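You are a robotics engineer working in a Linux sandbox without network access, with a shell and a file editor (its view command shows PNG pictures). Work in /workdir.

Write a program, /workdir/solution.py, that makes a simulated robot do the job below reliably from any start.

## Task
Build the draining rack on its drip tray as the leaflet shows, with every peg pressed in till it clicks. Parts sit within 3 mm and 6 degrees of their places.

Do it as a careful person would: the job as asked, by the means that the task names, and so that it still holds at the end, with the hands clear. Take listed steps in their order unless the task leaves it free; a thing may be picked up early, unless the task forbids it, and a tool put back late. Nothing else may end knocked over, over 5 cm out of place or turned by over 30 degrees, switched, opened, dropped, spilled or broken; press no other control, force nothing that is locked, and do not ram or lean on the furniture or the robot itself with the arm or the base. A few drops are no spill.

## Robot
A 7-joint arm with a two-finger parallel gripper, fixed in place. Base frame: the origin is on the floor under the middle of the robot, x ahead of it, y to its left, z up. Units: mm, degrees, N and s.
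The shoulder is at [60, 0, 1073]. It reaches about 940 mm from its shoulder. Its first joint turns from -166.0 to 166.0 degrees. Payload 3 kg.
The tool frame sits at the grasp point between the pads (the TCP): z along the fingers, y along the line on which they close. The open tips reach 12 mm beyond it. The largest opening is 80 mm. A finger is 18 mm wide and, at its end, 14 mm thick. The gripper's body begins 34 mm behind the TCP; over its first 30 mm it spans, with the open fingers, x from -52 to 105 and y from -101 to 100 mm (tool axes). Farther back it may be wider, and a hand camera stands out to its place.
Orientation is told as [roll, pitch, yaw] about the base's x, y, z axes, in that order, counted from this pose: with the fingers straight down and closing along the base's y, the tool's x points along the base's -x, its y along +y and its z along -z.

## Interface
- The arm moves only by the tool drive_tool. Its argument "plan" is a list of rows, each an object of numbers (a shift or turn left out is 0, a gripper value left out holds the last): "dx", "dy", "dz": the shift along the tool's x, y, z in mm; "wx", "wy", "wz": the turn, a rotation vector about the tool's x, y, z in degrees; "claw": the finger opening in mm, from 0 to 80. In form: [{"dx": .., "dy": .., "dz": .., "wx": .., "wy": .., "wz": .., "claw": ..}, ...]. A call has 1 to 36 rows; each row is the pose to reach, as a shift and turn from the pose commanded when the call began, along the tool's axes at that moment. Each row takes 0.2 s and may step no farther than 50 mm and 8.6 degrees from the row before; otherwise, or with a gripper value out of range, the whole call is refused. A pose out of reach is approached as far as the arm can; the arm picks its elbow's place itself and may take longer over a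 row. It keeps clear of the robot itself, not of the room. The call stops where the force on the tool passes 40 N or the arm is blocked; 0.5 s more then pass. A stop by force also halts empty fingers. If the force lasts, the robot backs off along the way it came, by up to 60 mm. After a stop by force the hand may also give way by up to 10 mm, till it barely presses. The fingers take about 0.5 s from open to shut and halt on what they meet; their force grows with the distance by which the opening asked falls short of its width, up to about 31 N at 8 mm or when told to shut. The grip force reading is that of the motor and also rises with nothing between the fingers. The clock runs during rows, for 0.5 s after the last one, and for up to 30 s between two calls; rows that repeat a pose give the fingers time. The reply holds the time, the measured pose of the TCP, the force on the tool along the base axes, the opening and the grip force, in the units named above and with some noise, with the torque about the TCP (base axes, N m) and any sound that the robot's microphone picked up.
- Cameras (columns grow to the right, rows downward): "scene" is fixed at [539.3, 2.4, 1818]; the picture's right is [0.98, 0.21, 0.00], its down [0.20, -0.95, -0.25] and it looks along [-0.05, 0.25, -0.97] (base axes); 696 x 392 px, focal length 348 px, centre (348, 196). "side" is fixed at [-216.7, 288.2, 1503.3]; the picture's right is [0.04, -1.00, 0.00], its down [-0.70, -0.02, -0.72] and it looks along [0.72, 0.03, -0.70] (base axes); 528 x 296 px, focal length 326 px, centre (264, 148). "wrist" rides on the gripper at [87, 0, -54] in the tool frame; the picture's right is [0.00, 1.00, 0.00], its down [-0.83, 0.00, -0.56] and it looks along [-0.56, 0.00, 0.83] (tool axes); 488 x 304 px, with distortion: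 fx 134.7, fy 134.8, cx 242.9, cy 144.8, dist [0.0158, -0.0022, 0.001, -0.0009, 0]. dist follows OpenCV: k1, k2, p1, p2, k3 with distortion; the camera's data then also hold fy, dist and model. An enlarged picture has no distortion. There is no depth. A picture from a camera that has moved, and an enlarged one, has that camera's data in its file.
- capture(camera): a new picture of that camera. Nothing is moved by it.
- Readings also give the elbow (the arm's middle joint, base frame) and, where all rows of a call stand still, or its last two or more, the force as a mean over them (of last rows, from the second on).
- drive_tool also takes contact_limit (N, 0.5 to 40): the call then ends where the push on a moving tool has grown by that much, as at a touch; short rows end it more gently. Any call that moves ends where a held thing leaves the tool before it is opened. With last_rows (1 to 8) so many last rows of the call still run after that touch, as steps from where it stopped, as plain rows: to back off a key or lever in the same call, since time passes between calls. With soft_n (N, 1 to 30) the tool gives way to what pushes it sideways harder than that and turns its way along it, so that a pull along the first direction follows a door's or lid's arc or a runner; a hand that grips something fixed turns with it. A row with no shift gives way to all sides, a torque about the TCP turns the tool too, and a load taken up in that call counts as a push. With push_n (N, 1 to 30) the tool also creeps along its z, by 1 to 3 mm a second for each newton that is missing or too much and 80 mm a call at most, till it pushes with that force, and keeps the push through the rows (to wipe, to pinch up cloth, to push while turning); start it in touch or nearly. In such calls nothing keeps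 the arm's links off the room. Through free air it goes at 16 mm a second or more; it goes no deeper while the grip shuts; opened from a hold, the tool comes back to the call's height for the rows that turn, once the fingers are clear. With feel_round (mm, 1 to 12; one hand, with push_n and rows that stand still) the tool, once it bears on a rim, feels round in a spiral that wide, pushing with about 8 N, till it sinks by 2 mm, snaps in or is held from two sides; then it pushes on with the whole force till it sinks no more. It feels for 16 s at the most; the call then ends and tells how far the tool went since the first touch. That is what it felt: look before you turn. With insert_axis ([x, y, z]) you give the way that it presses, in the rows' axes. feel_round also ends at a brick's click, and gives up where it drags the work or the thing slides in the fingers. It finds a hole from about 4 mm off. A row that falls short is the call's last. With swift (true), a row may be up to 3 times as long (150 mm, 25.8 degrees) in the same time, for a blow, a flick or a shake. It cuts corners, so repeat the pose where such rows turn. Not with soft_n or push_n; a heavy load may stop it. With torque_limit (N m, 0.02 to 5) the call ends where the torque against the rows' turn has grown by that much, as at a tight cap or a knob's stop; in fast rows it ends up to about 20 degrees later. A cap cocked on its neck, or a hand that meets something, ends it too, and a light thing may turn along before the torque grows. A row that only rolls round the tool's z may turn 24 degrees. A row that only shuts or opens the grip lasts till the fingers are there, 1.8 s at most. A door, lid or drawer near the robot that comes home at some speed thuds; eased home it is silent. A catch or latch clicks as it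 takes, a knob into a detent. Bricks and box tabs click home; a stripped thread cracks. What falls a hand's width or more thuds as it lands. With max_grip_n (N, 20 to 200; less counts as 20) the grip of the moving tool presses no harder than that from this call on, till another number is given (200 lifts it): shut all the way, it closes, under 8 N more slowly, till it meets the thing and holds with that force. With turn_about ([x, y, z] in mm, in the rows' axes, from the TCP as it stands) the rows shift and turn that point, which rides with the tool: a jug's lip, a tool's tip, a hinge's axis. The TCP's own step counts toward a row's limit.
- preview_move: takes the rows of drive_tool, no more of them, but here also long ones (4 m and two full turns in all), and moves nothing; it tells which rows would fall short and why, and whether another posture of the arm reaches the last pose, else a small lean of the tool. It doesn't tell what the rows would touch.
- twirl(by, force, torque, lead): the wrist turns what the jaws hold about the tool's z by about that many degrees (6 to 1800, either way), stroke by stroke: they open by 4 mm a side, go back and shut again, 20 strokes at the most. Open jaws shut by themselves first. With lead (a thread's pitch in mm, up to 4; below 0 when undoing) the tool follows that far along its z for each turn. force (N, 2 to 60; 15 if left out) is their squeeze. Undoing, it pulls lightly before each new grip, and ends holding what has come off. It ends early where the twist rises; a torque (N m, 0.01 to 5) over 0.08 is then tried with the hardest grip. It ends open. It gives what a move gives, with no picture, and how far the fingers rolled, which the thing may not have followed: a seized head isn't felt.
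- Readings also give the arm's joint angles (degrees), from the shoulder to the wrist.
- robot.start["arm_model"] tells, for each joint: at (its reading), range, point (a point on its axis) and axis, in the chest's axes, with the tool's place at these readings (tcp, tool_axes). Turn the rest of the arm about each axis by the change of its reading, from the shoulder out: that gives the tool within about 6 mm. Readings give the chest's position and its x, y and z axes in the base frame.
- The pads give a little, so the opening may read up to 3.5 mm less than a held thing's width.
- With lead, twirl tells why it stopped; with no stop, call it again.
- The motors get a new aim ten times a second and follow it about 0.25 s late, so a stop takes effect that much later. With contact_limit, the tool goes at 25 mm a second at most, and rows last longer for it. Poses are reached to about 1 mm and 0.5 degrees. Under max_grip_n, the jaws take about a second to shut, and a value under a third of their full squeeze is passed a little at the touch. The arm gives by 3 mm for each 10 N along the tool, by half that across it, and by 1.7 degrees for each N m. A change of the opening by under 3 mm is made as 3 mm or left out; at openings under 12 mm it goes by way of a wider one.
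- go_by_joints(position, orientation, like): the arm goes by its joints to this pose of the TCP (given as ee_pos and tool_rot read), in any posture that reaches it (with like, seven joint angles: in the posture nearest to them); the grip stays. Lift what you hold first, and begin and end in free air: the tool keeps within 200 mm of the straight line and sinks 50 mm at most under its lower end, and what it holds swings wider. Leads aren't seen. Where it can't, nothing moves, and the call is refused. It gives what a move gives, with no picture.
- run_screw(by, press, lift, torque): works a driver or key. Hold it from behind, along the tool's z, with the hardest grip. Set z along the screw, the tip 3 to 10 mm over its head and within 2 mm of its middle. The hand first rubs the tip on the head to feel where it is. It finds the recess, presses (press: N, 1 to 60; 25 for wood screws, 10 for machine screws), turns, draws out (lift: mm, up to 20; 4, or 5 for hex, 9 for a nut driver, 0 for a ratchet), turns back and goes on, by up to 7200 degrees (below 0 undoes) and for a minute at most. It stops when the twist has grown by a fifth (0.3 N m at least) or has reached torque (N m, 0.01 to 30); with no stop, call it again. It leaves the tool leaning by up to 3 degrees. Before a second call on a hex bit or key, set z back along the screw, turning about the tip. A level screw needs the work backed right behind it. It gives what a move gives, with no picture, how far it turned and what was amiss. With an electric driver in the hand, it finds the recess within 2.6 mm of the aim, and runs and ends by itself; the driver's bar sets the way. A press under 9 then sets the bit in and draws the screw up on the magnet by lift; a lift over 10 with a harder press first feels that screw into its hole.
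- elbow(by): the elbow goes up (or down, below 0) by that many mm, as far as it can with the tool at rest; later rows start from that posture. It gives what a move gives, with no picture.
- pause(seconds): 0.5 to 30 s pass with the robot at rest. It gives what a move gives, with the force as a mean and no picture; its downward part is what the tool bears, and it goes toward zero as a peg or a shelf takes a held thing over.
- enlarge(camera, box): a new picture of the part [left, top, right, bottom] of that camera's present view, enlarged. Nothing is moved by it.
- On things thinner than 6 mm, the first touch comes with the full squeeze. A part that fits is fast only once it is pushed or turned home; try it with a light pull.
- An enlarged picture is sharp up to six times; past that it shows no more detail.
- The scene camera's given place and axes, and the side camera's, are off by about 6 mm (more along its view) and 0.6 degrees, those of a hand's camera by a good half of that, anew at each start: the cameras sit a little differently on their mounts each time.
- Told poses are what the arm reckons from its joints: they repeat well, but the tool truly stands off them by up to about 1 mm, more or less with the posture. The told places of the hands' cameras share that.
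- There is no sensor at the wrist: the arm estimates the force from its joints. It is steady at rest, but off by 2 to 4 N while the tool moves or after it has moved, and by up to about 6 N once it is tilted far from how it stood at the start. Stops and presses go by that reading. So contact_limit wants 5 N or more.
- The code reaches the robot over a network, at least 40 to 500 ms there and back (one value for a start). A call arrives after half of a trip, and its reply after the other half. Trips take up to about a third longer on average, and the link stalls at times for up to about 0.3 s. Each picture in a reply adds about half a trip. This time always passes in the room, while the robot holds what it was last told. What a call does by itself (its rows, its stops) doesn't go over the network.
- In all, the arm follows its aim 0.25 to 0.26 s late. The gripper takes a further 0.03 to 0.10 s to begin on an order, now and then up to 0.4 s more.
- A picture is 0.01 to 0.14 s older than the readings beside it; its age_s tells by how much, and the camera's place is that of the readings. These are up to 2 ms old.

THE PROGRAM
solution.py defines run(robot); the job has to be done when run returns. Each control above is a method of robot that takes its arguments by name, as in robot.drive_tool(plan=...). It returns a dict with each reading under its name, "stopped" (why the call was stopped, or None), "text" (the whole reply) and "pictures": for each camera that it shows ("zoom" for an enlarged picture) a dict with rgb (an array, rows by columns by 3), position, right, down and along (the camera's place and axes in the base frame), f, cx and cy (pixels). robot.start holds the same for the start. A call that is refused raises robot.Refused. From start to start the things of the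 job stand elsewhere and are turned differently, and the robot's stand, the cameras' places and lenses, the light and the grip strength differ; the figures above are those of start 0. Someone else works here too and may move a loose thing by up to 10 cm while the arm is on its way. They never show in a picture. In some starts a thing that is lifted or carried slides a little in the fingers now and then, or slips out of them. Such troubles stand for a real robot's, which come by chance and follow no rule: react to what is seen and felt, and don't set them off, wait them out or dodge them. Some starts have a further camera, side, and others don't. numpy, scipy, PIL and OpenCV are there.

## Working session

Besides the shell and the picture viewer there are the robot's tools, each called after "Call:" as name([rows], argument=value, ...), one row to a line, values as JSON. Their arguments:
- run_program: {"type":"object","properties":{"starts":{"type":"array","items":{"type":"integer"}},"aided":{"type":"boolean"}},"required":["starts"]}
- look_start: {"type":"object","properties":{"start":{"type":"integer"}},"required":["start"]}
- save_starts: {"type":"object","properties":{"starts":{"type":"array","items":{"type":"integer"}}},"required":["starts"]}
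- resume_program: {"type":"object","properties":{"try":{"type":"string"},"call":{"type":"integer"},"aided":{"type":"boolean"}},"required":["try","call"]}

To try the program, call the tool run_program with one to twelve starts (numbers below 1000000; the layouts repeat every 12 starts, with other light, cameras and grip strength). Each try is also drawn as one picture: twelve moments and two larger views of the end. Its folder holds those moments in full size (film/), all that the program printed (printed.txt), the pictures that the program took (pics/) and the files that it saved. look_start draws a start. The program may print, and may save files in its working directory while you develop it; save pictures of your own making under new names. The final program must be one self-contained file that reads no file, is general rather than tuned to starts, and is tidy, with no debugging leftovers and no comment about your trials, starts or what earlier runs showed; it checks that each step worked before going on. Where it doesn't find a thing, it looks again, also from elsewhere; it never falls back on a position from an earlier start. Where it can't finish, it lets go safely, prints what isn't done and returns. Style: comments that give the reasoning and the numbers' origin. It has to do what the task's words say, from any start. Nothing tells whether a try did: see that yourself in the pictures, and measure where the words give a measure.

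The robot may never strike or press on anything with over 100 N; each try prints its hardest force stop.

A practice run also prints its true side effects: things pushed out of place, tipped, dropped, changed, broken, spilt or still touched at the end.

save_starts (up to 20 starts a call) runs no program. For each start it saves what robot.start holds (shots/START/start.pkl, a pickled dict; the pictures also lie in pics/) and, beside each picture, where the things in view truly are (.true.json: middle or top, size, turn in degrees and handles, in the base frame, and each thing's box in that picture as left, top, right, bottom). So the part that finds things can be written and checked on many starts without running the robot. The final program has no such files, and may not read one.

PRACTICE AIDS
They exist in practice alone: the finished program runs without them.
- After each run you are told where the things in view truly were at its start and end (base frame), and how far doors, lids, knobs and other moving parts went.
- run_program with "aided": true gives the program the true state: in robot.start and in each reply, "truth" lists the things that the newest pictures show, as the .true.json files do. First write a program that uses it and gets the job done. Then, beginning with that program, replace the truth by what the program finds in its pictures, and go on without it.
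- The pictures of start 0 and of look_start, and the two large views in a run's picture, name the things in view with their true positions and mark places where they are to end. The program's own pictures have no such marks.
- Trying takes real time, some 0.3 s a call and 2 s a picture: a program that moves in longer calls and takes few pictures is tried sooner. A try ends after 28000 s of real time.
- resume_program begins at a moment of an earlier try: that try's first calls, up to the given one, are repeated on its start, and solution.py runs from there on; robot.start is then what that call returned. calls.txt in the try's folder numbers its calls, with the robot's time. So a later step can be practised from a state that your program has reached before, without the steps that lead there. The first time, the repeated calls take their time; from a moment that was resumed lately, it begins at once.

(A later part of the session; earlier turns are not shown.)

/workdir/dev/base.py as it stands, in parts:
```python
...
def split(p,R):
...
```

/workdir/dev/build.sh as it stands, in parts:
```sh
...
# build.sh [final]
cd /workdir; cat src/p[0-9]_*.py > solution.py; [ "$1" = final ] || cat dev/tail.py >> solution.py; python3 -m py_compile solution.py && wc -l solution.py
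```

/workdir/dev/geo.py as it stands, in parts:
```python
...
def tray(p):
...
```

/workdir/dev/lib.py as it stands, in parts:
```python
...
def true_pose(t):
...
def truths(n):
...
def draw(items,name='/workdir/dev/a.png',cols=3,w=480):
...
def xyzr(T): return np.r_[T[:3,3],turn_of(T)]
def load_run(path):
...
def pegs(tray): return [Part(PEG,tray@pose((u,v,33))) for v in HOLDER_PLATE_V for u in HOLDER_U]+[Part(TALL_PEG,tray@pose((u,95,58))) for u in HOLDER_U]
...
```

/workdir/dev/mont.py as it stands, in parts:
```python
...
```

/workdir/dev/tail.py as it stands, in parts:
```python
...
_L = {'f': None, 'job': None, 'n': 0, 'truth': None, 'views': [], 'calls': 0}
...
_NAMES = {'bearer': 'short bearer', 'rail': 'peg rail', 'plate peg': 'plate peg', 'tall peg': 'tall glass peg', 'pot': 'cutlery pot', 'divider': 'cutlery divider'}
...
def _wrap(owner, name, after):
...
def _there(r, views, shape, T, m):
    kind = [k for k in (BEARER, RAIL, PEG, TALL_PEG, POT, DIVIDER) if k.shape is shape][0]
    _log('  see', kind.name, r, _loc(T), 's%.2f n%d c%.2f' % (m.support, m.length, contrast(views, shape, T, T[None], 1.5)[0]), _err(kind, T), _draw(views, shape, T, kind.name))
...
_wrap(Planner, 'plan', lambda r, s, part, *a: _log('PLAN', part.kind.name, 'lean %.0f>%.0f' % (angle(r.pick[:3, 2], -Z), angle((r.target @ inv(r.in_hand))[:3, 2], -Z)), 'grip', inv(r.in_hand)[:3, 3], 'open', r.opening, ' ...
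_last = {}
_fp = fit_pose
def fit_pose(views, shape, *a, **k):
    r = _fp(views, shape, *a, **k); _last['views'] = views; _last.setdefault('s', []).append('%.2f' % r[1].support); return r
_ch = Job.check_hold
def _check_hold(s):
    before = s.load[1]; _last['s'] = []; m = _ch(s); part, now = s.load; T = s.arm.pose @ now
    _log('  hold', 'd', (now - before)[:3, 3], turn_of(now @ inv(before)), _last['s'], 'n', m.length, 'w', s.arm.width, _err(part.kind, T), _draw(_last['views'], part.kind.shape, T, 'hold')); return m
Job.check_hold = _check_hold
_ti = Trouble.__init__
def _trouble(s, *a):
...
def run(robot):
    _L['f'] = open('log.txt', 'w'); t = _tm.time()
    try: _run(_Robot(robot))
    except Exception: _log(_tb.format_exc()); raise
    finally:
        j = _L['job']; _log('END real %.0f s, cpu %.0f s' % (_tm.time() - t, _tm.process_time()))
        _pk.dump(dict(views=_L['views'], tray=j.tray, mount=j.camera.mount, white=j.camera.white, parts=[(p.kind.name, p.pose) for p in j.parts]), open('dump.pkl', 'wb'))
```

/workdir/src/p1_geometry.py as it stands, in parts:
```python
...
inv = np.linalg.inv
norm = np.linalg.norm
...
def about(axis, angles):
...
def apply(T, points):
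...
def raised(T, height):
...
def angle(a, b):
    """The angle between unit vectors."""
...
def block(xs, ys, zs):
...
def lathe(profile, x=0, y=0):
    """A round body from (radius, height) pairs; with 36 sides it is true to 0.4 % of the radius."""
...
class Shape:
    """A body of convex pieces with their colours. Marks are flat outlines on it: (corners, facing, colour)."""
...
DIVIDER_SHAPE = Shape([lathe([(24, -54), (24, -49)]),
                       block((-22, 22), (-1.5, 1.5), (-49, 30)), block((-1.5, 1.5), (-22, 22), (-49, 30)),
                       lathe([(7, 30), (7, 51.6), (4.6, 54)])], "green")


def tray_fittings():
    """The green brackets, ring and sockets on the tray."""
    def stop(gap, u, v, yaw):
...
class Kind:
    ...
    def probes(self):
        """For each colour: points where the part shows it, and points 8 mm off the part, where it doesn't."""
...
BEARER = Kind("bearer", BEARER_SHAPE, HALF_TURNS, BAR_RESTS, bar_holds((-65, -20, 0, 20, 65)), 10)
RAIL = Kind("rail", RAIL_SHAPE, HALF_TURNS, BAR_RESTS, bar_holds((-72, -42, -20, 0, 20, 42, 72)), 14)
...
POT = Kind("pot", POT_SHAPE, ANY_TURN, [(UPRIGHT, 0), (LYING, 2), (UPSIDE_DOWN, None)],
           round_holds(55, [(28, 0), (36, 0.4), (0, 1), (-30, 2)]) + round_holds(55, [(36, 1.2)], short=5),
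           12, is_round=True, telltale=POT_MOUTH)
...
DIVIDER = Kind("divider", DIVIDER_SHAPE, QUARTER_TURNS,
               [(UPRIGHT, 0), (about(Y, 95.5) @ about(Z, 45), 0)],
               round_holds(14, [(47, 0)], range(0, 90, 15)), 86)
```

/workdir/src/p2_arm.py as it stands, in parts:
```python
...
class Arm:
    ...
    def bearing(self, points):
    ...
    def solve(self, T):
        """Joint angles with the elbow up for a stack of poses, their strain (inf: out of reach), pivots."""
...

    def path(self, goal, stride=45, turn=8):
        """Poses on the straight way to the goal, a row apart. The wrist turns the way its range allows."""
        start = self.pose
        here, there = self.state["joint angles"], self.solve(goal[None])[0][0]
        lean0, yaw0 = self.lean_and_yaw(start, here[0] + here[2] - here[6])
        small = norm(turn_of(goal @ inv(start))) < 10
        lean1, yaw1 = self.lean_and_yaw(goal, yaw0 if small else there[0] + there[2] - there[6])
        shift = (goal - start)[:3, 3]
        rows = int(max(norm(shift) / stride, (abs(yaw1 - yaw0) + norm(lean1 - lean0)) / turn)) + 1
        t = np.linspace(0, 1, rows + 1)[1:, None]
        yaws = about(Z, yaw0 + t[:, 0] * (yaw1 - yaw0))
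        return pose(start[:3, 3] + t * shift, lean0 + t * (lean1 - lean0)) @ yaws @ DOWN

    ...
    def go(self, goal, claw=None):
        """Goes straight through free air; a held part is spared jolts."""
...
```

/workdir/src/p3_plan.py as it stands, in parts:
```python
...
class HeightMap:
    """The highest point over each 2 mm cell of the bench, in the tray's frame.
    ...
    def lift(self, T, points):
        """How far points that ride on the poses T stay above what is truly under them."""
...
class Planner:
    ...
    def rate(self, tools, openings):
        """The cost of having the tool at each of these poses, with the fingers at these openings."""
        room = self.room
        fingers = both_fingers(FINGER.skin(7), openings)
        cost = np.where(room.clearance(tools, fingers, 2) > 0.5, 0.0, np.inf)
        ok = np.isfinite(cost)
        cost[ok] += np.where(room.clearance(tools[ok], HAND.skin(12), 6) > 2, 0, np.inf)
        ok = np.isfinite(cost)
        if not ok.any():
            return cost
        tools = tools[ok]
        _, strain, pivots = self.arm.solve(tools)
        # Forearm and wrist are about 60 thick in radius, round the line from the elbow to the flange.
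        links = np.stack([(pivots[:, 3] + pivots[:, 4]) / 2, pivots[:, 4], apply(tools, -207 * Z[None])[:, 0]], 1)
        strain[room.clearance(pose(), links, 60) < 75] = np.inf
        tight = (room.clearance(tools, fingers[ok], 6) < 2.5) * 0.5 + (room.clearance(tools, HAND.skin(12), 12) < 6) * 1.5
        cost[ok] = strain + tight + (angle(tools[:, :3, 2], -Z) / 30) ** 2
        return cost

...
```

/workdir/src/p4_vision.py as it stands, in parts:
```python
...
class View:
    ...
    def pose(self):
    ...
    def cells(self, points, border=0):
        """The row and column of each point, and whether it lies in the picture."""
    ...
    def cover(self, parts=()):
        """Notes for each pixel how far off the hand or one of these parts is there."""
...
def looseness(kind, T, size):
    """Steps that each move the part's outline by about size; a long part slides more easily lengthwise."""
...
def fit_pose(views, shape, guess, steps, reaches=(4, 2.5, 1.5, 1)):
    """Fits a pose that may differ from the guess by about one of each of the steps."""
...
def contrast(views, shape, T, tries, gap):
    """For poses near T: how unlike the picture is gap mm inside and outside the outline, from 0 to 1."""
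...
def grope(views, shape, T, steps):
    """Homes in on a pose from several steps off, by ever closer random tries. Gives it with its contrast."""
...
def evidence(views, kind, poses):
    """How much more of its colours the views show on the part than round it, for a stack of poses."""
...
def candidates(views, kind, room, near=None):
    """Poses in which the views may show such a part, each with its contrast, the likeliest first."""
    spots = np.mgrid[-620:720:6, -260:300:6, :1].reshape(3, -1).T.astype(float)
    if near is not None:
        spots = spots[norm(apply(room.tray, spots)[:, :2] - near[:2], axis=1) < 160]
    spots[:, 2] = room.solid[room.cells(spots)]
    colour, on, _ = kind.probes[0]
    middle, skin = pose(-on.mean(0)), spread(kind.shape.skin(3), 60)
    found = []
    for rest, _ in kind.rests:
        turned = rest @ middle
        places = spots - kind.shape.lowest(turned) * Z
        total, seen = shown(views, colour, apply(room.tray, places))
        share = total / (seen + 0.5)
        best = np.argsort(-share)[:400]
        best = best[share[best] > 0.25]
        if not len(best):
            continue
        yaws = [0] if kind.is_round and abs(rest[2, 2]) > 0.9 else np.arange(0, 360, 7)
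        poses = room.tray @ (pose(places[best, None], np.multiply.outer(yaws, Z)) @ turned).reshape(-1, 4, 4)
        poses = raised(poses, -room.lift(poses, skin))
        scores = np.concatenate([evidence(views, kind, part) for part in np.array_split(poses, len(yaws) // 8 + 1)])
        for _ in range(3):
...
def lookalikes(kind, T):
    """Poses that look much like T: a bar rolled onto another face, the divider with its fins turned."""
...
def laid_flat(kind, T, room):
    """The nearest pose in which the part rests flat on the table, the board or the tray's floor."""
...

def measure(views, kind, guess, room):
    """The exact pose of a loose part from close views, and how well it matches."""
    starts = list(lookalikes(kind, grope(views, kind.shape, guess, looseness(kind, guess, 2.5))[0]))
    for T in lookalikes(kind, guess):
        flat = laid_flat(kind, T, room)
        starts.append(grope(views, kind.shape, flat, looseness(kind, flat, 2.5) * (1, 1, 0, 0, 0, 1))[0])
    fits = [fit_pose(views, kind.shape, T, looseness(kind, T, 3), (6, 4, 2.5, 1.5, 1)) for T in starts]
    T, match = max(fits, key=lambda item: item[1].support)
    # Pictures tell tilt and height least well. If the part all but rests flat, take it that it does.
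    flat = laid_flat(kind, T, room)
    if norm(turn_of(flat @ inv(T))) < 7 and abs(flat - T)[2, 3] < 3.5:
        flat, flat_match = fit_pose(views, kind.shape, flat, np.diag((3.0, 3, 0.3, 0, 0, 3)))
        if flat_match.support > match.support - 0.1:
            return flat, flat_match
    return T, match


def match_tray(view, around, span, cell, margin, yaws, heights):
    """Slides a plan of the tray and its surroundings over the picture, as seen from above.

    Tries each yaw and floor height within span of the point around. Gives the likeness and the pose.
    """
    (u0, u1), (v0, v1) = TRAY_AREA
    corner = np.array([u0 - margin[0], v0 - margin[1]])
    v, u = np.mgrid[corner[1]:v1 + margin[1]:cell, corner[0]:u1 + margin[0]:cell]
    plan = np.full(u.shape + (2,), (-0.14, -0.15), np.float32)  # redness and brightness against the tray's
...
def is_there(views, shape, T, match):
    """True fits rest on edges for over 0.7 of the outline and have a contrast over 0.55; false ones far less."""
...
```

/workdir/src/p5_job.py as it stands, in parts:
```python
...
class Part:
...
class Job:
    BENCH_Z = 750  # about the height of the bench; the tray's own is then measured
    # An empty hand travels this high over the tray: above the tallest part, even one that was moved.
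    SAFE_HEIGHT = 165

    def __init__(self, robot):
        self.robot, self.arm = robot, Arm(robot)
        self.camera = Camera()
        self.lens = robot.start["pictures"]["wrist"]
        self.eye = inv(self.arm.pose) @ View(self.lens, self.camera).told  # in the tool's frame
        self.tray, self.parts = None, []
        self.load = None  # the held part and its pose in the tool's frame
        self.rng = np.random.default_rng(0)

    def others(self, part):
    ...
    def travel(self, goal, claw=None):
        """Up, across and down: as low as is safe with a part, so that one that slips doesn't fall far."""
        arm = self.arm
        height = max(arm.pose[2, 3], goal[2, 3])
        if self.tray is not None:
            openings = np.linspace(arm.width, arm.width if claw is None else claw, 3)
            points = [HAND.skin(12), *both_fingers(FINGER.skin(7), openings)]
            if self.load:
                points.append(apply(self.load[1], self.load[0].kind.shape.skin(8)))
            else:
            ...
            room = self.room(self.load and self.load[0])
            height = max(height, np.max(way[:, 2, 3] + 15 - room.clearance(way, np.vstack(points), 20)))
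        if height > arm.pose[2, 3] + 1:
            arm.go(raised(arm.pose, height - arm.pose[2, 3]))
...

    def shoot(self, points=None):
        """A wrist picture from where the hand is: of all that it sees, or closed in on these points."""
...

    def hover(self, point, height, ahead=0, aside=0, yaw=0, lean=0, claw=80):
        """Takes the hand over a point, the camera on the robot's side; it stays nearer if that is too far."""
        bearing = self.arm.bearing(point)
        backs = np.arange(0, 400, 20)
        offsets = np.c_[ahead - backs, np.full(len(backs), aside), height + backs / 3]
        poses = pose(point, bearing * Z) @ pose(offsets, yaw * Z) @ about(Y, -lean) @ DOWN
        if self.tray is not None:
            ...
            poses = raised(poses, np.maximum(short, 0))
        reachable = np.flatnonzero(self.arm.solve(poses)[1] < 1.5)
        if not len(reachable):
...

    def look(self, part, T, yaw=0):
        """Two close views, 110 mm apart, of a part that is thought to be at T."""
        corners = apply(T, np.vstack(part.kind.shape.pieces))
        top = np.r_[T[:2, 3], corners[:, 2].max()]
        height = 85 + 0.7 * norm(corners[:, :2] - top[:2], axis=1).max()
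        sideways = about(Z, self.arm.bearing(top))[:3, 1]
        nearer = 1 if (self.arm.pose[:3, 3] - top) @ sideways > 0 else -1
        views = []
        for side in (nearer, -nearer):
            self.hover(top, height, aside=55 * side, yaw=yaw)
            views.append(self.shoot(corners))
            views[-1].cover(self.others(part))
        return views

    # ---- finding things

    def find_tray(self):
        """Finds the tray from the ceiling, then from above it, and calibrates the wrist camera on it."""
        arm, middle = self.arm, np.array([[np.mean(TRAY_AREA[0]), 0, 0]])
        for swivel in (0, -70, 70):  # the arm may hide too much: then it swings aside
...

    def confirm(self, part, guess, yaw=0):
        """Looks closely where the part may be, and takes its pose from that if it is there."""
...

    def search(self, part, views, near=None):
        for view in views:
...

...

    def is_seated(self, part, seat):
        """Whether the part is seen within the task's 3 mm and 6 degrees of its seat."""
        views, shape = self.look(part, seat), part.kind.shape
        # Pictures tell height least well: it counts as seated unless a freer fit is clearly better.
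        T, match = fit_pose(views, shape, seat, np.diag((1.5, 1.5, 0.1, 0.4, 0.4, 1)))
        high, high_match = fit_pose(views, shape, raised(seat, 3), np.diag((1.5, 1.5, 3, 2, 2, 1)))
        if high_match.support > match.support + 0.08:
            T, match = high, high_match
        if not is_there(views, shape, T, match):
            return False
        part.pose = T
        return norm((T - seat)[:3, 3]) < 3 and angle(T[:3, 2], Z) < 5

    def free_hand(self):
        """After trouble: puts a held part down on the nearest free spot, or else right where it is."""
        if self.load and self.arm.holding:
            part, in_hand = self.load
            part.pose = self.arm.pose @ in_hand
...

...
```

View /workdir/dev/a.png

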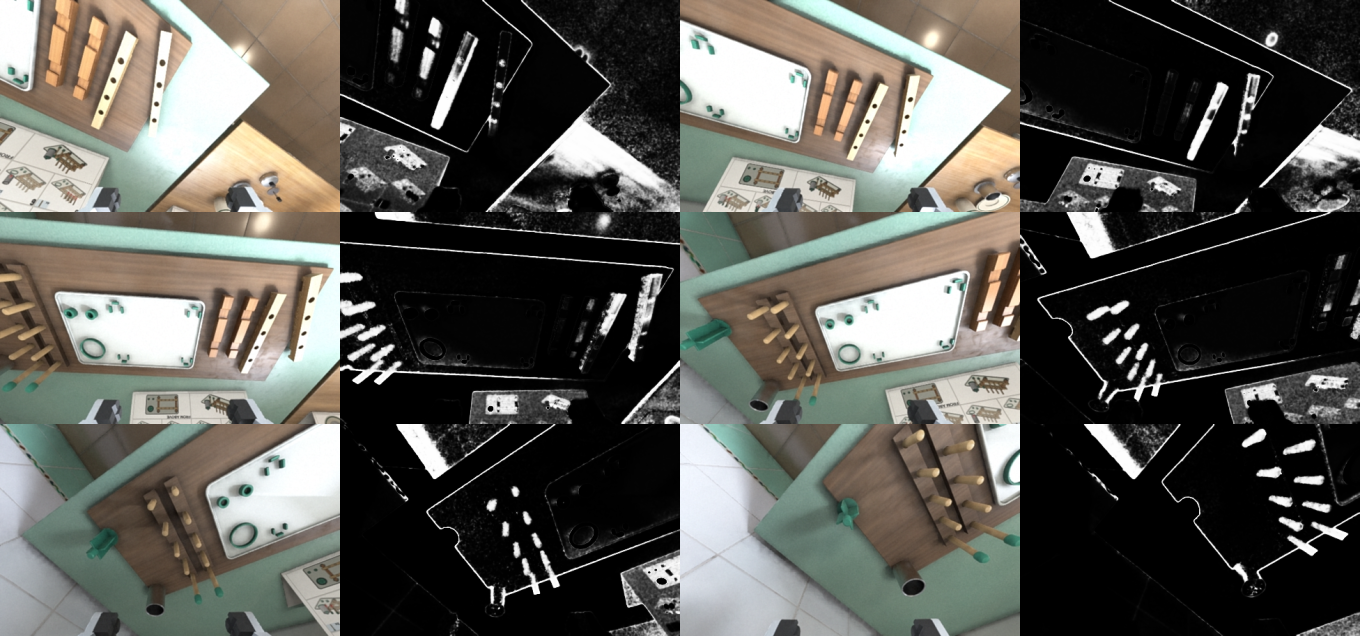

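```bash
cd /workdir/runs/012_start1207; python3 ../../dev/mont.py ../../dev/a.png 1 976 v048_divider.jpg v049_divider.jpg v051_divider.jpg; grep -v "^ *[0-9]* *[0-9]*        \[" log.txt | cut -c1-150 | sed -n '8,36p'
```

```text
 47    58 cands rail [('0.81', [-286, -37, 7]), ('0.77', [-396, -18, -2]), ('0.77', [-396, -18, -1]), ('0.72', [-397, -17, -2])]
 52    70   see rail True [-285.3  -36.9    6.2] up[-0.0, 0.0, 1.0] s0.95 n1363 c0.83 ERR[ 0.8 -1.4 -0.8] tilt 0/0 v003_rail
 52    70 cands rail [('0.77', [-396, -18, -1]), ('0.77', [-396, -18, -2]), ('0.77', [-396, -18, -1]), ('0.72', [-397, -17, -2])]
 57    80   see rail True [-395.8  -16.6   -0.5] up[0.06, -0.3, 0.95] s0.99 n1732 c0.85 ERR[ 1.6 -1.3 -1.5] tilt 18/18 v004_rail
 57    80 cands bearer [('0.67', [1, -159, 6]), ('0.66', [1, -159, 6]), ('0.65', [0, -158, 5]), ('0.63', [-234, -75, 9])]
 62    92   see bearer True [  -0.4 -155.3   -4.3] up[-0.0, 0.99, -0.15] s0.73 n1860 c0.50 ERR[  3.    2.  -11.3] tilt 98/0 v005_bearer
 62    92 cands bearer [('0.71', [-234, -74, 4]), ('0.71', [-234, -74, 4]), ('0.70', [-234, -74, 4]), ('0.69', [-233, -75, 7])]
 66   101   see bearer True [-234.5  -74.4    6.3] up[-0.0, 0.0, 1.0] s0.81 n1086 c0.76 ERR[ 0.6 -0.8 -0.7] tilt 0/0 v006_bearer
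 70   105   see bearer True [-234.6  -74.5    6.1] up[-0.0, 0.0, 1.0] s0.81 n1077 c0.75 ERR[ 0.4 -0.8 -1. ] tilt 0/0 v007_bearer
 71   105 PLAN bearer lean 0>0 grip [-0.  0.  8.] open 44 FINAL [92. -0. 13.] up[0.0, 0.0, 1.0]
 83   120   hold d [-0.9 -0.4  0.1] [-0.1 -0.  -0.4] ['0.92', '0.89'] n 381 w 19.6 ERR[ 0.4 -0.8 -1.6] tilt 0/0 v008_hold
 94   132   see bearer True [91.7  0.  13. ] up[-0.0, -0.0, 1.0] s0.89 n984 c0.63 ERR[ 0.7 -1.4 -1.1] tilt 0/0 v009_bearer
 99   137   see bearer True [  -0.4 -158.1    5.6] up[-0.0, 0.0, 1.0] s0.95 n1985 c0.83 ERR[ 1.  -0.  -1.4] tilt 0/0 v010_bearer
100   137 PLAN bearer lean 0>0 grip [-0.  0.  8.] open 44 FINAL [-92.   0.  13.] up[0.0, 0.0, 1.0]
112   155   hold d [-0.4 -0.   0.1] [ 0.  -0.   0.2] ['0.89', '0.89'] n 382 w 19.6 ERR[ 0.7  0.2 -1.6] tilt 0/0 v011_hold
123   166   see bearer True [-91.8   0.   13. ] up[-0.0, -0.0, 1.0] s0.85 n985 c0.66 ERR[ 0.3 -1.4 -1. ] tilt 0/0 v012_bearer
128   171   see rail True [-285.4  -36.7    6. ] up[-0.0, 0.0, 1.0] s0.96 n1366 c0.88 ERR[ 0.9 -1.2 -1. ] tilt 0/0 v013_rail
129   171 PLAN rail lean 0>0 grip [ 0. -0.  8.] open 44 FINAL [ 0.  42.5 25. ] up[0.0, 0.0, 1.0]
141   188   hold d [ 0.8  0.6 -0.3] [0.1 0.1 0.1] ['1.00', '1.00'] n 397 w 19.8 ERR[-0.1 -1.  -1. ] tilt 1/0 v014_hold
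152   202   see rail True [-0.8 43.1 25. ] up[0.0, -0.0, 1.0] s0.99 n2144 c0.80 ERR[ 0.3 -0.7 -1. ] tilt 0/0 v015_rail
157   207   see rail True [-395.9  -16.3   -1.2] up[0.06, -0.3, 0.95] s0.99 n1744 c0.85 ERR[ 1.7 -0.9 -2.2] tilt 18/18 v016_rail
158   207 PLAN rail lean 4>0 grip [ 0. -0.  8.] open 44 FINAL [  0.  -42.5  25. ] up[0.0, 0.0, 1.0]
171   227   hold d [ 0.4  0.5 -0.8] [ 0.1  0.3 -0.1] ['0.97', '1.00'] n 397 w 19.8 ERR[ 0.3 -1.5 -2.1] tilt 1/0 v017_hold
182   240   see rail True [ -0.1 -41.8  25. ] up[-0.0, -0.0, 1.0] s0.97 n2144 c0.85 ERR[ 1.1 -0.5 -1. ] tilt 0/0 v018_rail
188   246   see plate peg True [ 278.6 -125.7   33. ] up[-0.0, -0.0, 1.0] s0.86 n198 c0.63 ERR[ 0.1 -0.3 -1. ] tilt 0/0 v019_platepeg
189   246 PLAN plate peg lean 0>0 grip [ 0.  0. 30.] open 36 FINAL [-63.8  42.8  63. ] up[0.0, 0.0, 1.0]
202   262   hold d [-0.1  0.3  0.1] [-0.1 -0.2 -0. ] ['0.95', '0.94'] n 92 w 11.3 ERR[ 1.3 -0.3 -0.7] tilt 0/0 v020_hold
217   277   see plate peg True [-63.3  43.8  63. ] up[0.0, -0.0, 1.0] s0.96 n163 c0.55 ERR[ 0.4 -0.3 -1. ] tilt 0/0 v021_platepeg
222   283   see plate peg True [ 328.7 -126.2   33. ] up[0.0, -0.0, 1.0] s0.85 n197 c0.65 ERR[ 0.3 -0.9 -1. ] tilt 0/0 v022_platepeg
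```

View /workdir/dev/a.png

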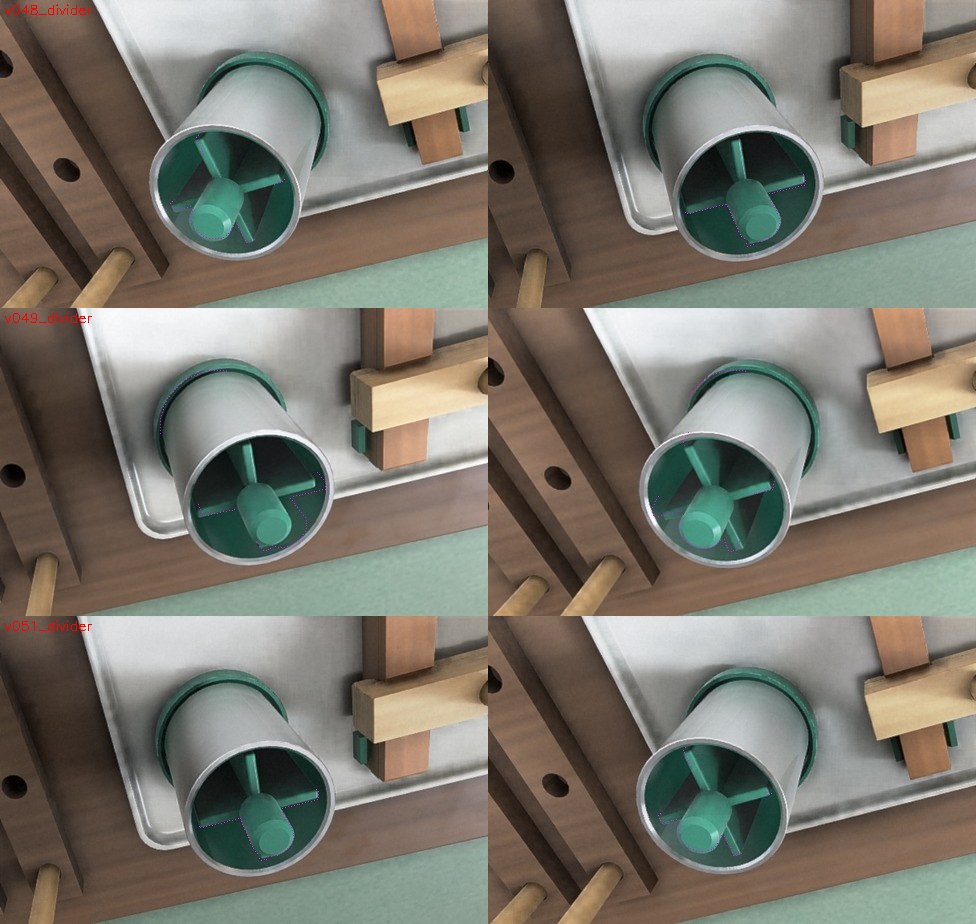

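```bash
cd /workdir/dev; cat > t3.py <<'E'
from lib import *
V,D=load_run('012_start1207'); tray=D['tray']; parts=pegs(tray); room=HeightMap(tray,parts)
sv=[V[k] for k in V if 21<k<=37]; print([k for k in V if 21<k<=66])
for v in sv: v.cover(parts)
C=candidates(sv,BEARER,room)
for T,s in C[:4]: print('%.2f'%s,xyzr(inv(tray)@T))
vs=[V[k] for k in V if 57<k<=62]
for v in vs: v.cover(parts)
kind=BEARER; guess=[T for T,s in C if abs((inv(tray)@T)[0,3])<30][0]
starts = list(lookalikes(kind, grope(vs, kind.shape, guess, looseness(kind, guess, 2.5))[0]))
for T in lookalikes(kind, guess):
    flat = laid_flat(kind, T, room)
    starts.append(grope(vs, kind.shape, flat, looseness(kind, flat, 2.5) * (1, 1, 0, 0, 0, 1))[0])
for T0 in starts:
    T,m=fit_pose(vs, kind.shape, T0, looseness(kind, T0, 3), (6, 4, 2.5, 1.5, 1))
    print((inv(tray)@T0)[:3,3],T0[2,:3],'->',(inv(tray)@T)[:3,3],T[2,:3],'%.2f'%m.support)
draw([(v,[(kind.shape,starts[4])]) for v in vs],cols=2,w=488)
E
python3 t3.py
```

```text
[24, 27, 29, 32, 34, 36, 39, 42, 45, 47, 50, 52, 55, 57, 60, 62, 64, 66]
0.67 [   0.68 -159.44    5.94    1.53   -9.01 -175.04]
0.66 [   0.63 -159.46    5.8    -4.6     0.32    4.57]
0.65 [   0.21 -158.06    4.94   -1.35    9.69 -174.74]
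0.61 [  -1.06 -159.58   -0.3     7.31 -123.43 -127.67]
[  -0.37 -157.79    4.51] [-0.01  0.01  1.  ] -> [  -0.5  -157.      3.44] [-0.01  0.    1.  ] 0.61
[  -0.37 -157.79    4.51] [-0.01  1.   -0.01] -> [  -0.41 -155.25   -4.29] [-0.    0.99 -0.15] 0.73
[  -0.37 -157.79    4.51] [-0.01 -0.01 -1.  ] -> [  -0.26 -156.84    1.76] [-0.04 -0.   -1.  ] 0.69
[  -0.37 -157.79    4.51] [-0.01 -1.    0.01] -> [  -0.3  -155.34   -4.08] [-0.   -0.99  0.14] 0.67
[  -0.42 -158.42    6.  ] [-0.  0.  1.] -> [  -0.5  -157.01    3.45] [-0.01  0.    1.  ] 0.60
[  -0.38 -153.74    3.  ] [-0.  1. -0.] -> [   1.6  -146.2   -20.52] [ 0.01  0.99 -0.17] 0.68
[  -0.5  -158.36    6.  ] [-0. -0. -1.] -> [  -0.3  -157.44    3.06] [-0.02 -0.   -1.  ] 0.64
[   1.38 -158.45    3.  ] [-0. -1.  0.] -> [  -0.28 -158.52    5.3 ] [-0.01 -0.96 -0.28] 0.66
```

View /workdir/runs/012_start1207/v005_bearer.jpg

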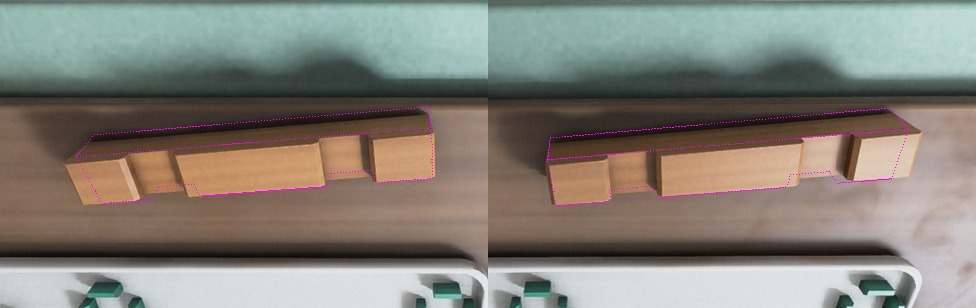

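```bash
cd /workdir; cat > dev/ed.py <<'E'
def sub(p,old,new,count=1):
    p='/workdir/'+p; s=open(p).read()
    assert s.count(old)>=1,(p,old)
    assert count!=1 or s.count(old)==1,('many',p,old)
    open(p,'w').write(s.replace(old,new))
def between(p,a,b,new):
    p='/workdir/'+p; s=open(p).read(); i=s.index(a); j=s.index(b,i+1) if b else len(s)
    open(p,'w').write(s[:i]+new+s[j:])
G,A,P,V,J='src/p1_geometry.py','src/p2_arm.py','src/p3_plan.py','src/p4_vision.py','src/p5_job.py'
E
cd dev; python3 - <<'E'
from ed import *
# divider as seen in the pot
sub(G,'''                       lathe([(7, 30), (7, 51.6), (4.6, 54)])], "green")
''','''                       lathe([(7, 30), (7, 51.6), (4.6, 54)])], "green")
# In the pot all mirrors green, so there only its knob and the tops of its fins are looked for, by brightness.
DIVIDER_TOP = Shape(DIVIDER_SHAPE.pieces[-1:], None,
                    [(apply(about(Z, yaw), block((9, 22), (-1.5, 1.5), (30,))), Z, None) for yaw in range(0, 360, 90)])
''')
# measure
between(V,'def measure(','def match_tray(','''def measure(views, kind, guess, room):
    """The exact pose of a loose part from close views, and how well it matches."""
    shape, skin = kind.shape, kind.shape.skin(4)
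    groped, _ = grope(views, shape, guess, looseness(kind, guess, 2.5))
    fits = [fit_pose(views, shape, T, looseness(kind, T, 2)) for T in lookalikes(kind, groped)]
    # A pose that floats or sinks by more than the pictures' error is unlikely.
    scores = [match.support - np.clip(abs(room.lift(T, skin)) - 3, 0, 8) / 40 for T, match in fits]
    # Pictures tell tilt and height least well. So a pose that rests flat wins if it fits about as well.
    for T in (*lookalikes(kind, guess), fits[np.argmax(scores)][0]):
        flat = laid_flat(kind, T, room)
        flat, _ = grope(views, shape, flat, looseness(kind, flat, 2.5) * (1, 1, 0, 0, 0, 1))
        fits.append(fit_pose(views, shape, flat, np.diag((2, 2, 0.3, 0, 0, 2)), (2.5, 1.5, 1)))
        scores.append(fits[-1][1].support + 0.06)
    return fits[np.argmax(scores)]


''')
# candidates: large areas of the colour are something else
between(V,'    spots = np.mgrid[-620:720:6','    colour, on, _ = kind.probes[0]','''    grid = np.mgrid[-620:720:6, -260:300:6, :1]
    spots = grid.reshape(3, -1).T.astype(float)
    spots[:, 2] = room.solid[room.cells(spots)]
    wanted = True if near is None else norm(apply(room.tray, spots)[:, :2] - near[:2], axis=1) < 160
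''')
between(V,'        share = total / (seen + 0.5)','        best = np.argsort(-share)','''        share = (total / (seen + 0.5)).reshape(grid.shape[1:3])
        # No part is over 55 wide: a wider patch of its colour is furniture.
        share = cv2.morphologyEx(share, cv2.MORPH_TOPHAT, np.ones((11, 11), np.uint8)).ravel() * wanted
''')
# reach
sub(A,'''    def path(self, goal''','''    def eased(self, poses):
        """Of poses in the order of liking, the first that is easy to reach, else the first within reach."""
        strain = self.solve(poses)[1]
        return poses[np.argmax((strain < 1.5) * 1 + np.isfinite(strain))]

    def path(self, goal''')
sub(P,'''        _, strain, pivots = self.arm.solve(tools)
''','''        _, strain, pivots = self.arm.solve(tools)
        reached = np.isfinite(strain)
        if reached.any():  # the hand also has to get away again: back along itself, then up
            away = raised(tools[reached] @ pose(-30 * Z), 100)
            strain[reached] = np.maximum(strain[reached], self.arm.solve(away)[1])
''')
between(J,'        if height > arm.pose[2, 3] + 1:','    def shoot(','''        (*rise, top), (*descent, over) = self.climb(arm.pose, height), self.climb(goal, height)
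        for via in (*rise, top)[1:]:
            arm.go(via)
        arm.go(over, claw)
        for via in descent[::-1]:
            arm.go(via)

    def climb(self, T, height):
        """The way from T straight up to this height. If that is out of reach, it bends after 100 mm."""
        if height < T[2, 3] + 1:
            return [T]
        top = raised(T, height - T[2, 3])
        if height < T[2, 3] + 100 or np.isfinite(self.arm.solve(top[None])[1][0]):
            return [T, top]
        outward = about(Z, self.arm.bearing(top[:3, 3]))[:3, 0]
        return [T, raised(T, 100), self.arm.eased(pose(np.outer(self.DETOURS, outward)) @ top)]

''')
sub(J,'''    SAFE_HEIGHT = 165
''','''    SAFE_HEIGHT = 165
    # Shifts away from the robot, the smallest first, for a pose in free air that is too far or too near.
    DETOURS = np.array(sorted(range(-400, 201, 20), key=abs))
''')
between(J,'        backs = np.arange(0, 400, 20)','        poses = pose(point, bearing','''        shifts = self.DETOURS
        offsets = np.c_[ahead + shifts, np.full(len(shifts), aside), height + np.maximum(-shifts, 0) / 3]
''')
between(J,'        reachable = np.flatnonzero(self.arm.solve(poses)','    def look(','''        self.travel(self.arm.eased(poses), claw)

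''')
sub(J,"it stays nearer if that is too far.","or as near to that as it can.")
between(J,'    def look(','    # ---- finding things','''    def look(self, part, T, yaw=0):
        """Two close views, 110 mm apart, of a part that is thought to be at T."""
        corners = apply(T, np.vstack(part.kind.shape.pieces))
        top = np.r_[T[:2, 3], corners[:, 2].max()]
        offsets = corners - top
        radii = norm(offsets[:, :2], axis=1)
        facing = about(Z, self.arm.bearing(top))[:3, :3]
        # Views from along a lying part would tell little of its height: they are taken across it.
        across = np.cross(Z, offsets[radii.argmax()]) / radii.max() if radii.max() > 35 else facing[:, 1]
        nearer = 1 if (self.arm.pose[:3, 3] - top) @ across > 0 else -1
        views = []
        for side in (nearer, -nearer):
            ahead, aside, _ = 55 * side * across @ facing
            self.hover(top, 85 + 0.7 * radii.max(), ahead, aside, yaw)
            views.append(self.shoot(corners))
            views[-1].cover(self.others(part))
        return views

''')
between(J,'    def confirm(','    def search(','''    def confirm(self, part, guess):
        """Looks closely where the part may be, and takes its pose from that if it is there."""
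        room, views = self.room(part), self.look(part, guess)
        T, match = measure(views, part.kind, guess, room)
        if 0.55 < match.support < 0.76:  # in doubt: glare and shadows fall differently from another side
            views += self.look(part, T, yaw=60)
            T, match = max((measure(views, part.kind, start, room) for start in (guess, T)),
                           key=lambda item: item[1].support)
        twin = any(other.kind is part.kind and norm((other.pose - T)[:3, 3]) < 10 for other in self.others(part))
        if twin or not is_there(views, part.kind.shape, T, match):
            return False
        part.pose = T
        return True

''')
between(J,'    def is_seated(','    def free_hand(','''    def is_seated(self, part, seat):
        """Whether the part is seen, from any of three sides, within the task's 3 mm and 6 degrees of its seat."""
        shape = DIVIDER_TOP if part.kind is DIVIDER else part.kind.shape
        for yaw in (0, 60, -60):
            views = self.look(part, seat, yaw)
            # Pictures tell height least well: it counts as seated unless a freer fit is clearly better.
            T, match = fit_pose(views, shape, seat, np.diag((1.5, 1.5, 0.1, 0.4, 0.4, 1)), (2.5, 1.5, 1))
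            high, high_match = fit_pose(views, shape, raised(seat, 3), np.diag((1.5, 1.5, 3, 2, 2, 1)))
            if high_match.support > match.support + 0.08:
                T, match = high, high_match
            if is_there(views, shape, T, match):
                part.pose = T
                if norm((T - seat)[:3, 3]) < 3 and angle(T[:3, 2], Z) < 5:
                    return True
        return False

''')
T='dev/tail.py'
sub(T,"if k.shape is shape][0]","if k.shape is shape or k is DIVIDER][0]")
sub(T,"_last = {}\n",'''_last = {}
_L['rec'] = []
_wrap(Job, 'shoot', lambda r, *a: setattr(r, 'call', _L['calls']))
def _rec(what):
    def f(r, views, kind, *a):
        _L['rec'].append(dict(what=what, calls=[v.call for v in views], kind=kind.name, guess=a[0] if what == 'measure' else None,
            parts=[(p.kind.name, p.pose) for p in _L['job'].parts], truth=[t for t in _L['truth'] or [] if t['name'] == _NAMES[kind.name]]))
    return f
_wrap(globals(), 'measure', _rec('measure')); _wrap(globals(), 'candidates', _rec('candidates'))
''')
sub(T,"dict(views=_L['views'],","dict(rec=_L['rec'], views=_L['views'],")
E
cat > t3.py <<'E'
from lib import *
V,D=load_run('012_start1202'); tray=D['tray']; parts=pegs(tray); room=HeightMap(tray,parts)
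sv=[V[k] for k in V if 21<k<=35]
for v in sv: v.cover(parts)
for kind in (RAIL,BEARER,POT,DIVIDER):
    print(kind.name,[('%.2f'%s,(inv(tray)@T)[:3,3].round().tolist()) for T,s in candidates(sv,kind,room)[:5]])
V,D=load_run('012_start1207'); tray=D['tray']; parts=pegs(tray); room=HeightMap(tray,parts)
vs=[V[60],V[62]]
for v in vs: v.cover(parts)
T,m=measure(vs,BEARER,tray@pose((.68,-159.44,5.94),(1.53,-9.01,-175.04)),room); print(xyzr(inv(tray)@T),m)
items=[]
for c in (531,562,593):
    vs=[V[k] for k in V if c-4<k<=c][-2:]
    pot=[Part(POT,p) for n,p in D['parts'] if n=='pot']
    for v in vs: v.cover(pot)
    seat=tray@pose((173,44.1,58))
    T, m = fit_pose(vs, DIVIDER_TOP, seat, np.diag((1.5, 1.5, 0.1, 0.4, 0.4, 1)), (2.5, 1.5, 1)); print(xyzr(inv(tray)@T),m.support,m.length,contrast(vs,DIVIDER_TOP,T,T[None],1.5))
    items.append((vs[0],[(DIVIDER_TOP,T)]))
    T, m = fit_pose(vs, DIVIDER_TOP, raised(seat,3), np.diag((1.5, 1.5, 3, 2,2, 1))); print('  ',xyzr(inv(tray)@T),m.support)
draw(items,w=440)
E
python3 t3.py
```

```text
rail [('0.77', [-271.0, -14.0, 6.0]), ('0.74', [-270.0, -14.0, 7.0]), ('0.68', [-271.0, -14.0, 9.0])]
bearer [('0.74', [-215.0, -35.0, 6.0]), ('0.71', [-160.0, -35.0, 6.0]), ('0.71', [-215.0, -34.0, 4.0]), ('0.70', [-160.0, -34.0, 5.0]), ('0.70', [-160.0, -35.0, 5.0])]
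pot [('0.63', [461.0, 112.0, 34.0]), ('0.22', [723.0, -52.0, 17.0]), ('0.13', [645.0, 214.0, 29.0]), ('0.10', [711.0, 82.0, 30.0]), ('0.08', [726.0, 299.0, 33.0])]
divider [('0.70', [478.0, -106.0, 48.0]), ('0.48', [468.0, -109.0, 52.0]), ('0.34', [511.0, -93.0, 11.0]), ('0.31', [517.0, -106.0, 2.0]), ('0.28', [488.0, -105.0, 13.0])]
[  -0.33 -158.43    5.79   -7.61  179.84   -0.  ] Match(values=array([ 0.02, -0.04, -0.72,  0.02]), support=0.5801413059234619, length=1943)
[173.3   43.48  58.02   0.05  -0.07   0.31] 0.7602762579917908 343 [0.75]
   [173.31  43.19  58.89  -0.07  -0.09   0.93] 0.813632071018219
[173.07  42.96  58.02   0.02  -0.05   0.  ] 0.8238171935081482 343 [0.75]
   [173.05  42.82  58.61   0.03  -0.06   0.44] 0.8600489497184753
[172.74  43.16  58.04  -0.05  -0.02  -1.32] 0.8664776682853699 343 [0.76]
   [172.5   43.07  58.66   0.04   0.24  -1.21] 0.8905985951423645
```

View /workdir/dev/a.png

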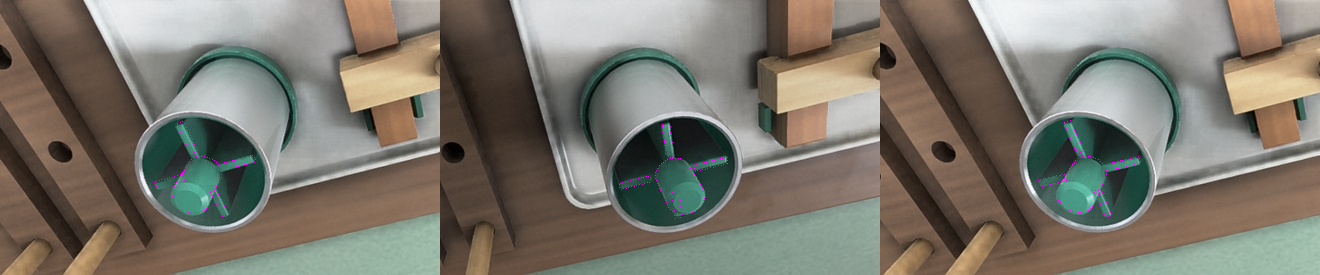

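```bash
cd /workdir/dev; cat > t3.py <<'E'
from lib import *
V,D=load_run('012_start1202'); tray=D['tray']; parts=pegs(tray)
tr=[true_pose(t) for t in truths(2) if t['name']=='peg rail']; print([(inv(tray)@T)[:3,3] for T in tr])
parts.append(Part(RAIL,max(tr,key=lambda T:T[0,3]))); room=HeightMap(tray,parts)
sv=[V[k] for k in V if 21<k<=35]
for v in sv: v.cover(parts)
T2=min(tr,key=lambda T:T[0,3])
print([('%.2f'%s,(inv(tray)@T)[:3,3].round().tolist()) for T,s in candidates(sv,RAIL,room)[:5]], [evidence([v],RAIL,T2[None]) for v in sv],evidence(sv,RAIL,T2[None]))
V,D=load_run('012_start1207'); tray=D['tray']; parts=pegs(tray); room=HeightMap(tray,parts)
vs=[V[60],V[62]]; items=[]
for v in vs: v.cover(parts)
kind=BEARER; shape=kind.shape
for T in lookalikes(kind,tray@pose((.68,-159.44,5.94),(1.53,-9.01,-175.04))):
    flat = laid_flat(kind, T, room)
    flat, c = grope(vs, shape, flat, looseness(kind, flat, 2.5) * (1, 1, 0, 0, 0, 1))
    T,m=fit_pose(vs, shape, flat, np.diag((2, 2, 0.3, 0, 0, 2)), (2.5, 1.5, 1)); print(xyzr(inv(tray)@T),'%.2f %d c%.2f'%(m.support,m.length,c))
    if not items: items=[(v,[(shape,T)]) for v in vs]
draw(items,cols=2,w=680)
E
python3 t3.py
```

```text
[array([-271.59,  -15.6 ,    5.92]), array([-365.67,  -61.48,    5.92])]
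[('0.53', [-586.0, 318.0, -5.0])] [array([0.08]), array([0.2]), array([0.25]), array([0.08]), array([0.08]), array([0.08])] [0.19]
[  -0.28 -157.79    5.77    0.     -0.   -175.18] 0.54 1902 c0.83
[   0.17 -153.08    2.94    5.28 -124.8  -124.8 ] 0.44 1894 c0.51
[  -0.33 -158.43    5.79   -7.61  179.84   -0.  ] 0.58 1943 c0.72
[   0.53 -158.23    2.98   -5.23  124.82 -124.82] 0.56 1805 c0.47
```

View /workdir/dev/a.png

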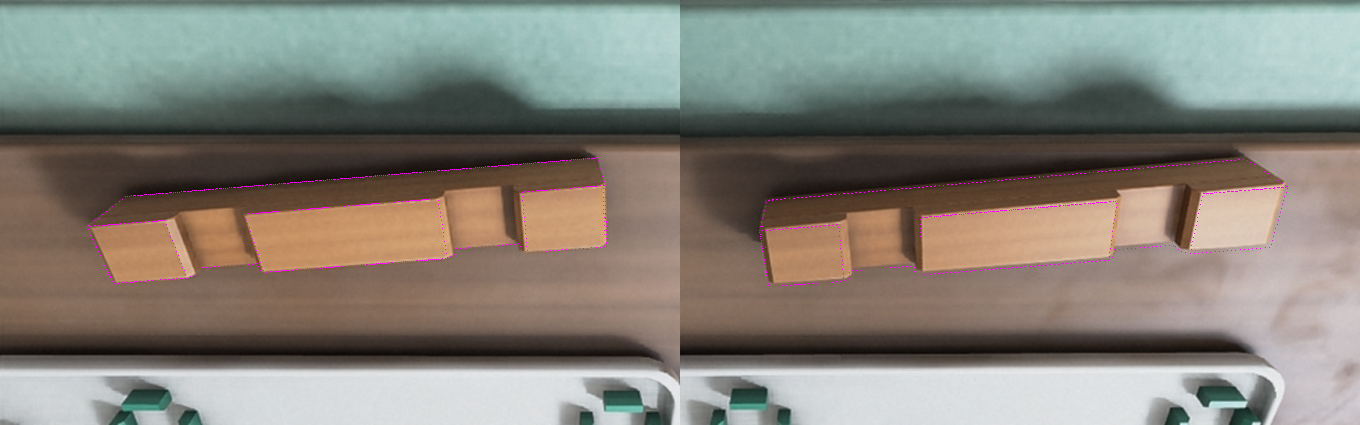

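```bash
cd /workdir/dev; cat > t3.py <<'E'
from lib import *
for run in ('012_start1207','012_start1200','011_start10'):
    D=pickle.load(open(f'/workdir/runs/{run}/dump.pkl','rb')); V,_=load_run(run); ks=list(V)[1:]
    E=np.array([(inv(V[k].tool)@V[k].told)[:3,3] for k in ks]); d=norm(E-np.median(E,0),axis=1)
    print(run,np.percentile(d,[50,75,90,100]),[(k,round(x,1)) for k,x in zip(ks,d) if x>.5][:14])
    print([ (c,p.get('age_s')) for c,p,*_ in D['views'] if c in (60,62)], D['views'][0][1].keys())
E
python3 t3.py; sed -n 58,64p ../runs/012_start1207/calls.txt | cut -c1-200
```

```text
012_start1207 [0.51 0.73 1.05 1.9 ] [(8, np.float64(0.6)), (10, np.float64(1.7)), (13, np.float64(1.0)), (24, np.float64(1.1)), (27, np.float64(0.5)), (36, np.float64(0.7)), (39, np.float64(1.4)), (45, np.float64(0.7)), (47, np.float64(0.7)), (50, np.float64(0.9)), (52, np.float64(1.2)), (55, np.float64(1.1)), (57, np.float64(1.1)), (64, np.float64(1.4))]
[(60, 0.027), (62, 0.028)] dict_keys(['position', 'right', 'down', 'along', 'f', 'cx', 'cy', 'age_s', 'rgb'])
012_start1200 [0.46 0.6  0.89 1.31] [(10, np.float64(1.0)), (13, np.float64(1.3)), (16, np.float64(0.6)), (24, np.float64(0.6)), (31, np.float64(0.6)), (35, np.float64(0.6)), (38, np.float64(0.7)), (40, np.float64(0.6)), (43, np.float64(0.6)), (53, np.float64(0.6)), (55, np.float64(0.8)), (73, np.float64(1.3)), (123, np.float64(0.6)), (128, np.float64(0.5))]
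[] dict_keys(['position', 'right', 'down', 'along', 'f', 'cx', 'cy', 'age_s', 'rgb'])
011_start10 [0.43 0.61 0.81 1.25] [(4, np.float64(0.5)), (5, np.float64(0.6)), (10, np.float64(0.8)), (13, np.float64(1.0)), (24, np.float64(0.8)), (26, np.float64(0.7)), (35, np.float64(0.8)), (38, np.float64(0.9)), (40, np.float64(1.2)), (52, np.float64(0.8)), (54, np.float64(0.7)), (63, np.float64(0.7)), (71, np.float64(0.6)), (92, np.float64(0.8))]
[] dict_keys(['position', 'right', 'down', 'along', 'f', 'cx', 'cy', 'age_s', 'rgb'])
58 89.1 s drive_tool
59 90.8 s drive_tool
60 90.9 s enlarge
61 92.3 s drive_tool
62 92.5 s enlarge
63 99.5 s drive_tool
64 99.7 s enlarge
```

```bash
cd /workdir/dev; cat > t3.py <<'E'
from lib import *
import re
run='012_start1207'
D=pickle.load(open(f'/workdir/runs/{run}/dump.pkl','rb')); V,_=load_run(run); tray=D['tray']; ks=list(V)
age={c:p['age_s'] for c,p,*_ in D['views']}
E=np.median([inv(V[k].tool)@V[k].told for k in ks[1:]],0)
tr=truths(7)
for l in open(f'/workdir/runs/{run}/log.txt'):
    m=re.match(r'\s*(\d+)\s+\d+\s+see (bearer|rail) True \[(.*?)\]',l)
    if not m: continue
    c=int(m[1]); kind=BEARER if m[2]=='bearer' else RAIL; p=apply(tray,np.array([m[3].split()],float))[0]
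    t=min(tr,key=lambda t:norm(t['centre']-p))
    if norm(t['centre']-p)>15 or t['tilt']: continue
    T0=true_pose(t); T0[2,3]=tray[2,3]+6; out=[]
    for k in [k for k in ks if k<=c][-2:]:
        v=V[k]; v.cover([]); T,mm=fit_pose([v],kind.shape,T0,np.diag((2,2,0,0,0,1.)),(3,2,1.5,1))
        out.append('%d %s s%.2f f%.0f %s age%.2f mv%s'%(k,(T-T0)[:2,3],mm.support,v.f,v.size,age[k],(v.told@inv(E)-v.tool)[:3,3]))
    print(m[2],' | '.join(out))
E
python3 t3.py
```

```text
rail 50 [ 0.64 -1.43] s0.96 f273 [488 308] age0.05 mv[-0.29 -0.65  0.05] | 52 [ 0.95 -1.39] s0.89 f272 [488 308] age0.04 mv[-1.06 -0.72  0.37]
bearer 60 [1.31 0.09] s0.94 f506 [488 308] age0.03 mv[-0.27  0.08  0.15] | 62 [ 0.52 -0.48] s0.94 f500 [488 308] age0.03 mv[-0.09 -0.06 -0.29]
bearer 64 [ 0.36 -0.7 ] s0.91 f329 [488 308] age0.03 mv[-1.25  0.61 -0.23] | 66 [ 0.83 -0.74] s0.70 f329 [488 308] age0.04 mv[-0.67 -0.51  0.  ]
bearer 68 [ 0.73 -0.54] s0.69 f328 [488 308] age0.05 mv[-0.38 -0.36 -0.02] | 70 [ 0.31 -0.87] s0.92 f329 [488 308] age0.04 mv[-0.03 -0.74  0.12]
bearer 97 [ 0.69 -0.18] s0.94 f512 [488 308] age0.04 mv[-0.1  -0.27 -0.08] | 99 [ 1.12 -0.05] s0.95 f526 [488 308] age0.03 mv[-0.68 -0.13 -0.21]
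rail 126 [ 0.81 -1.38] s0.99 f272 [488 308] age0.04 mv[-0.73 -0.43  0.07] | 128 [ 1.08 -1.  ] s0.90 f271 [488 308] age0.03 mv[-1.03 -0.52  0.06]
```

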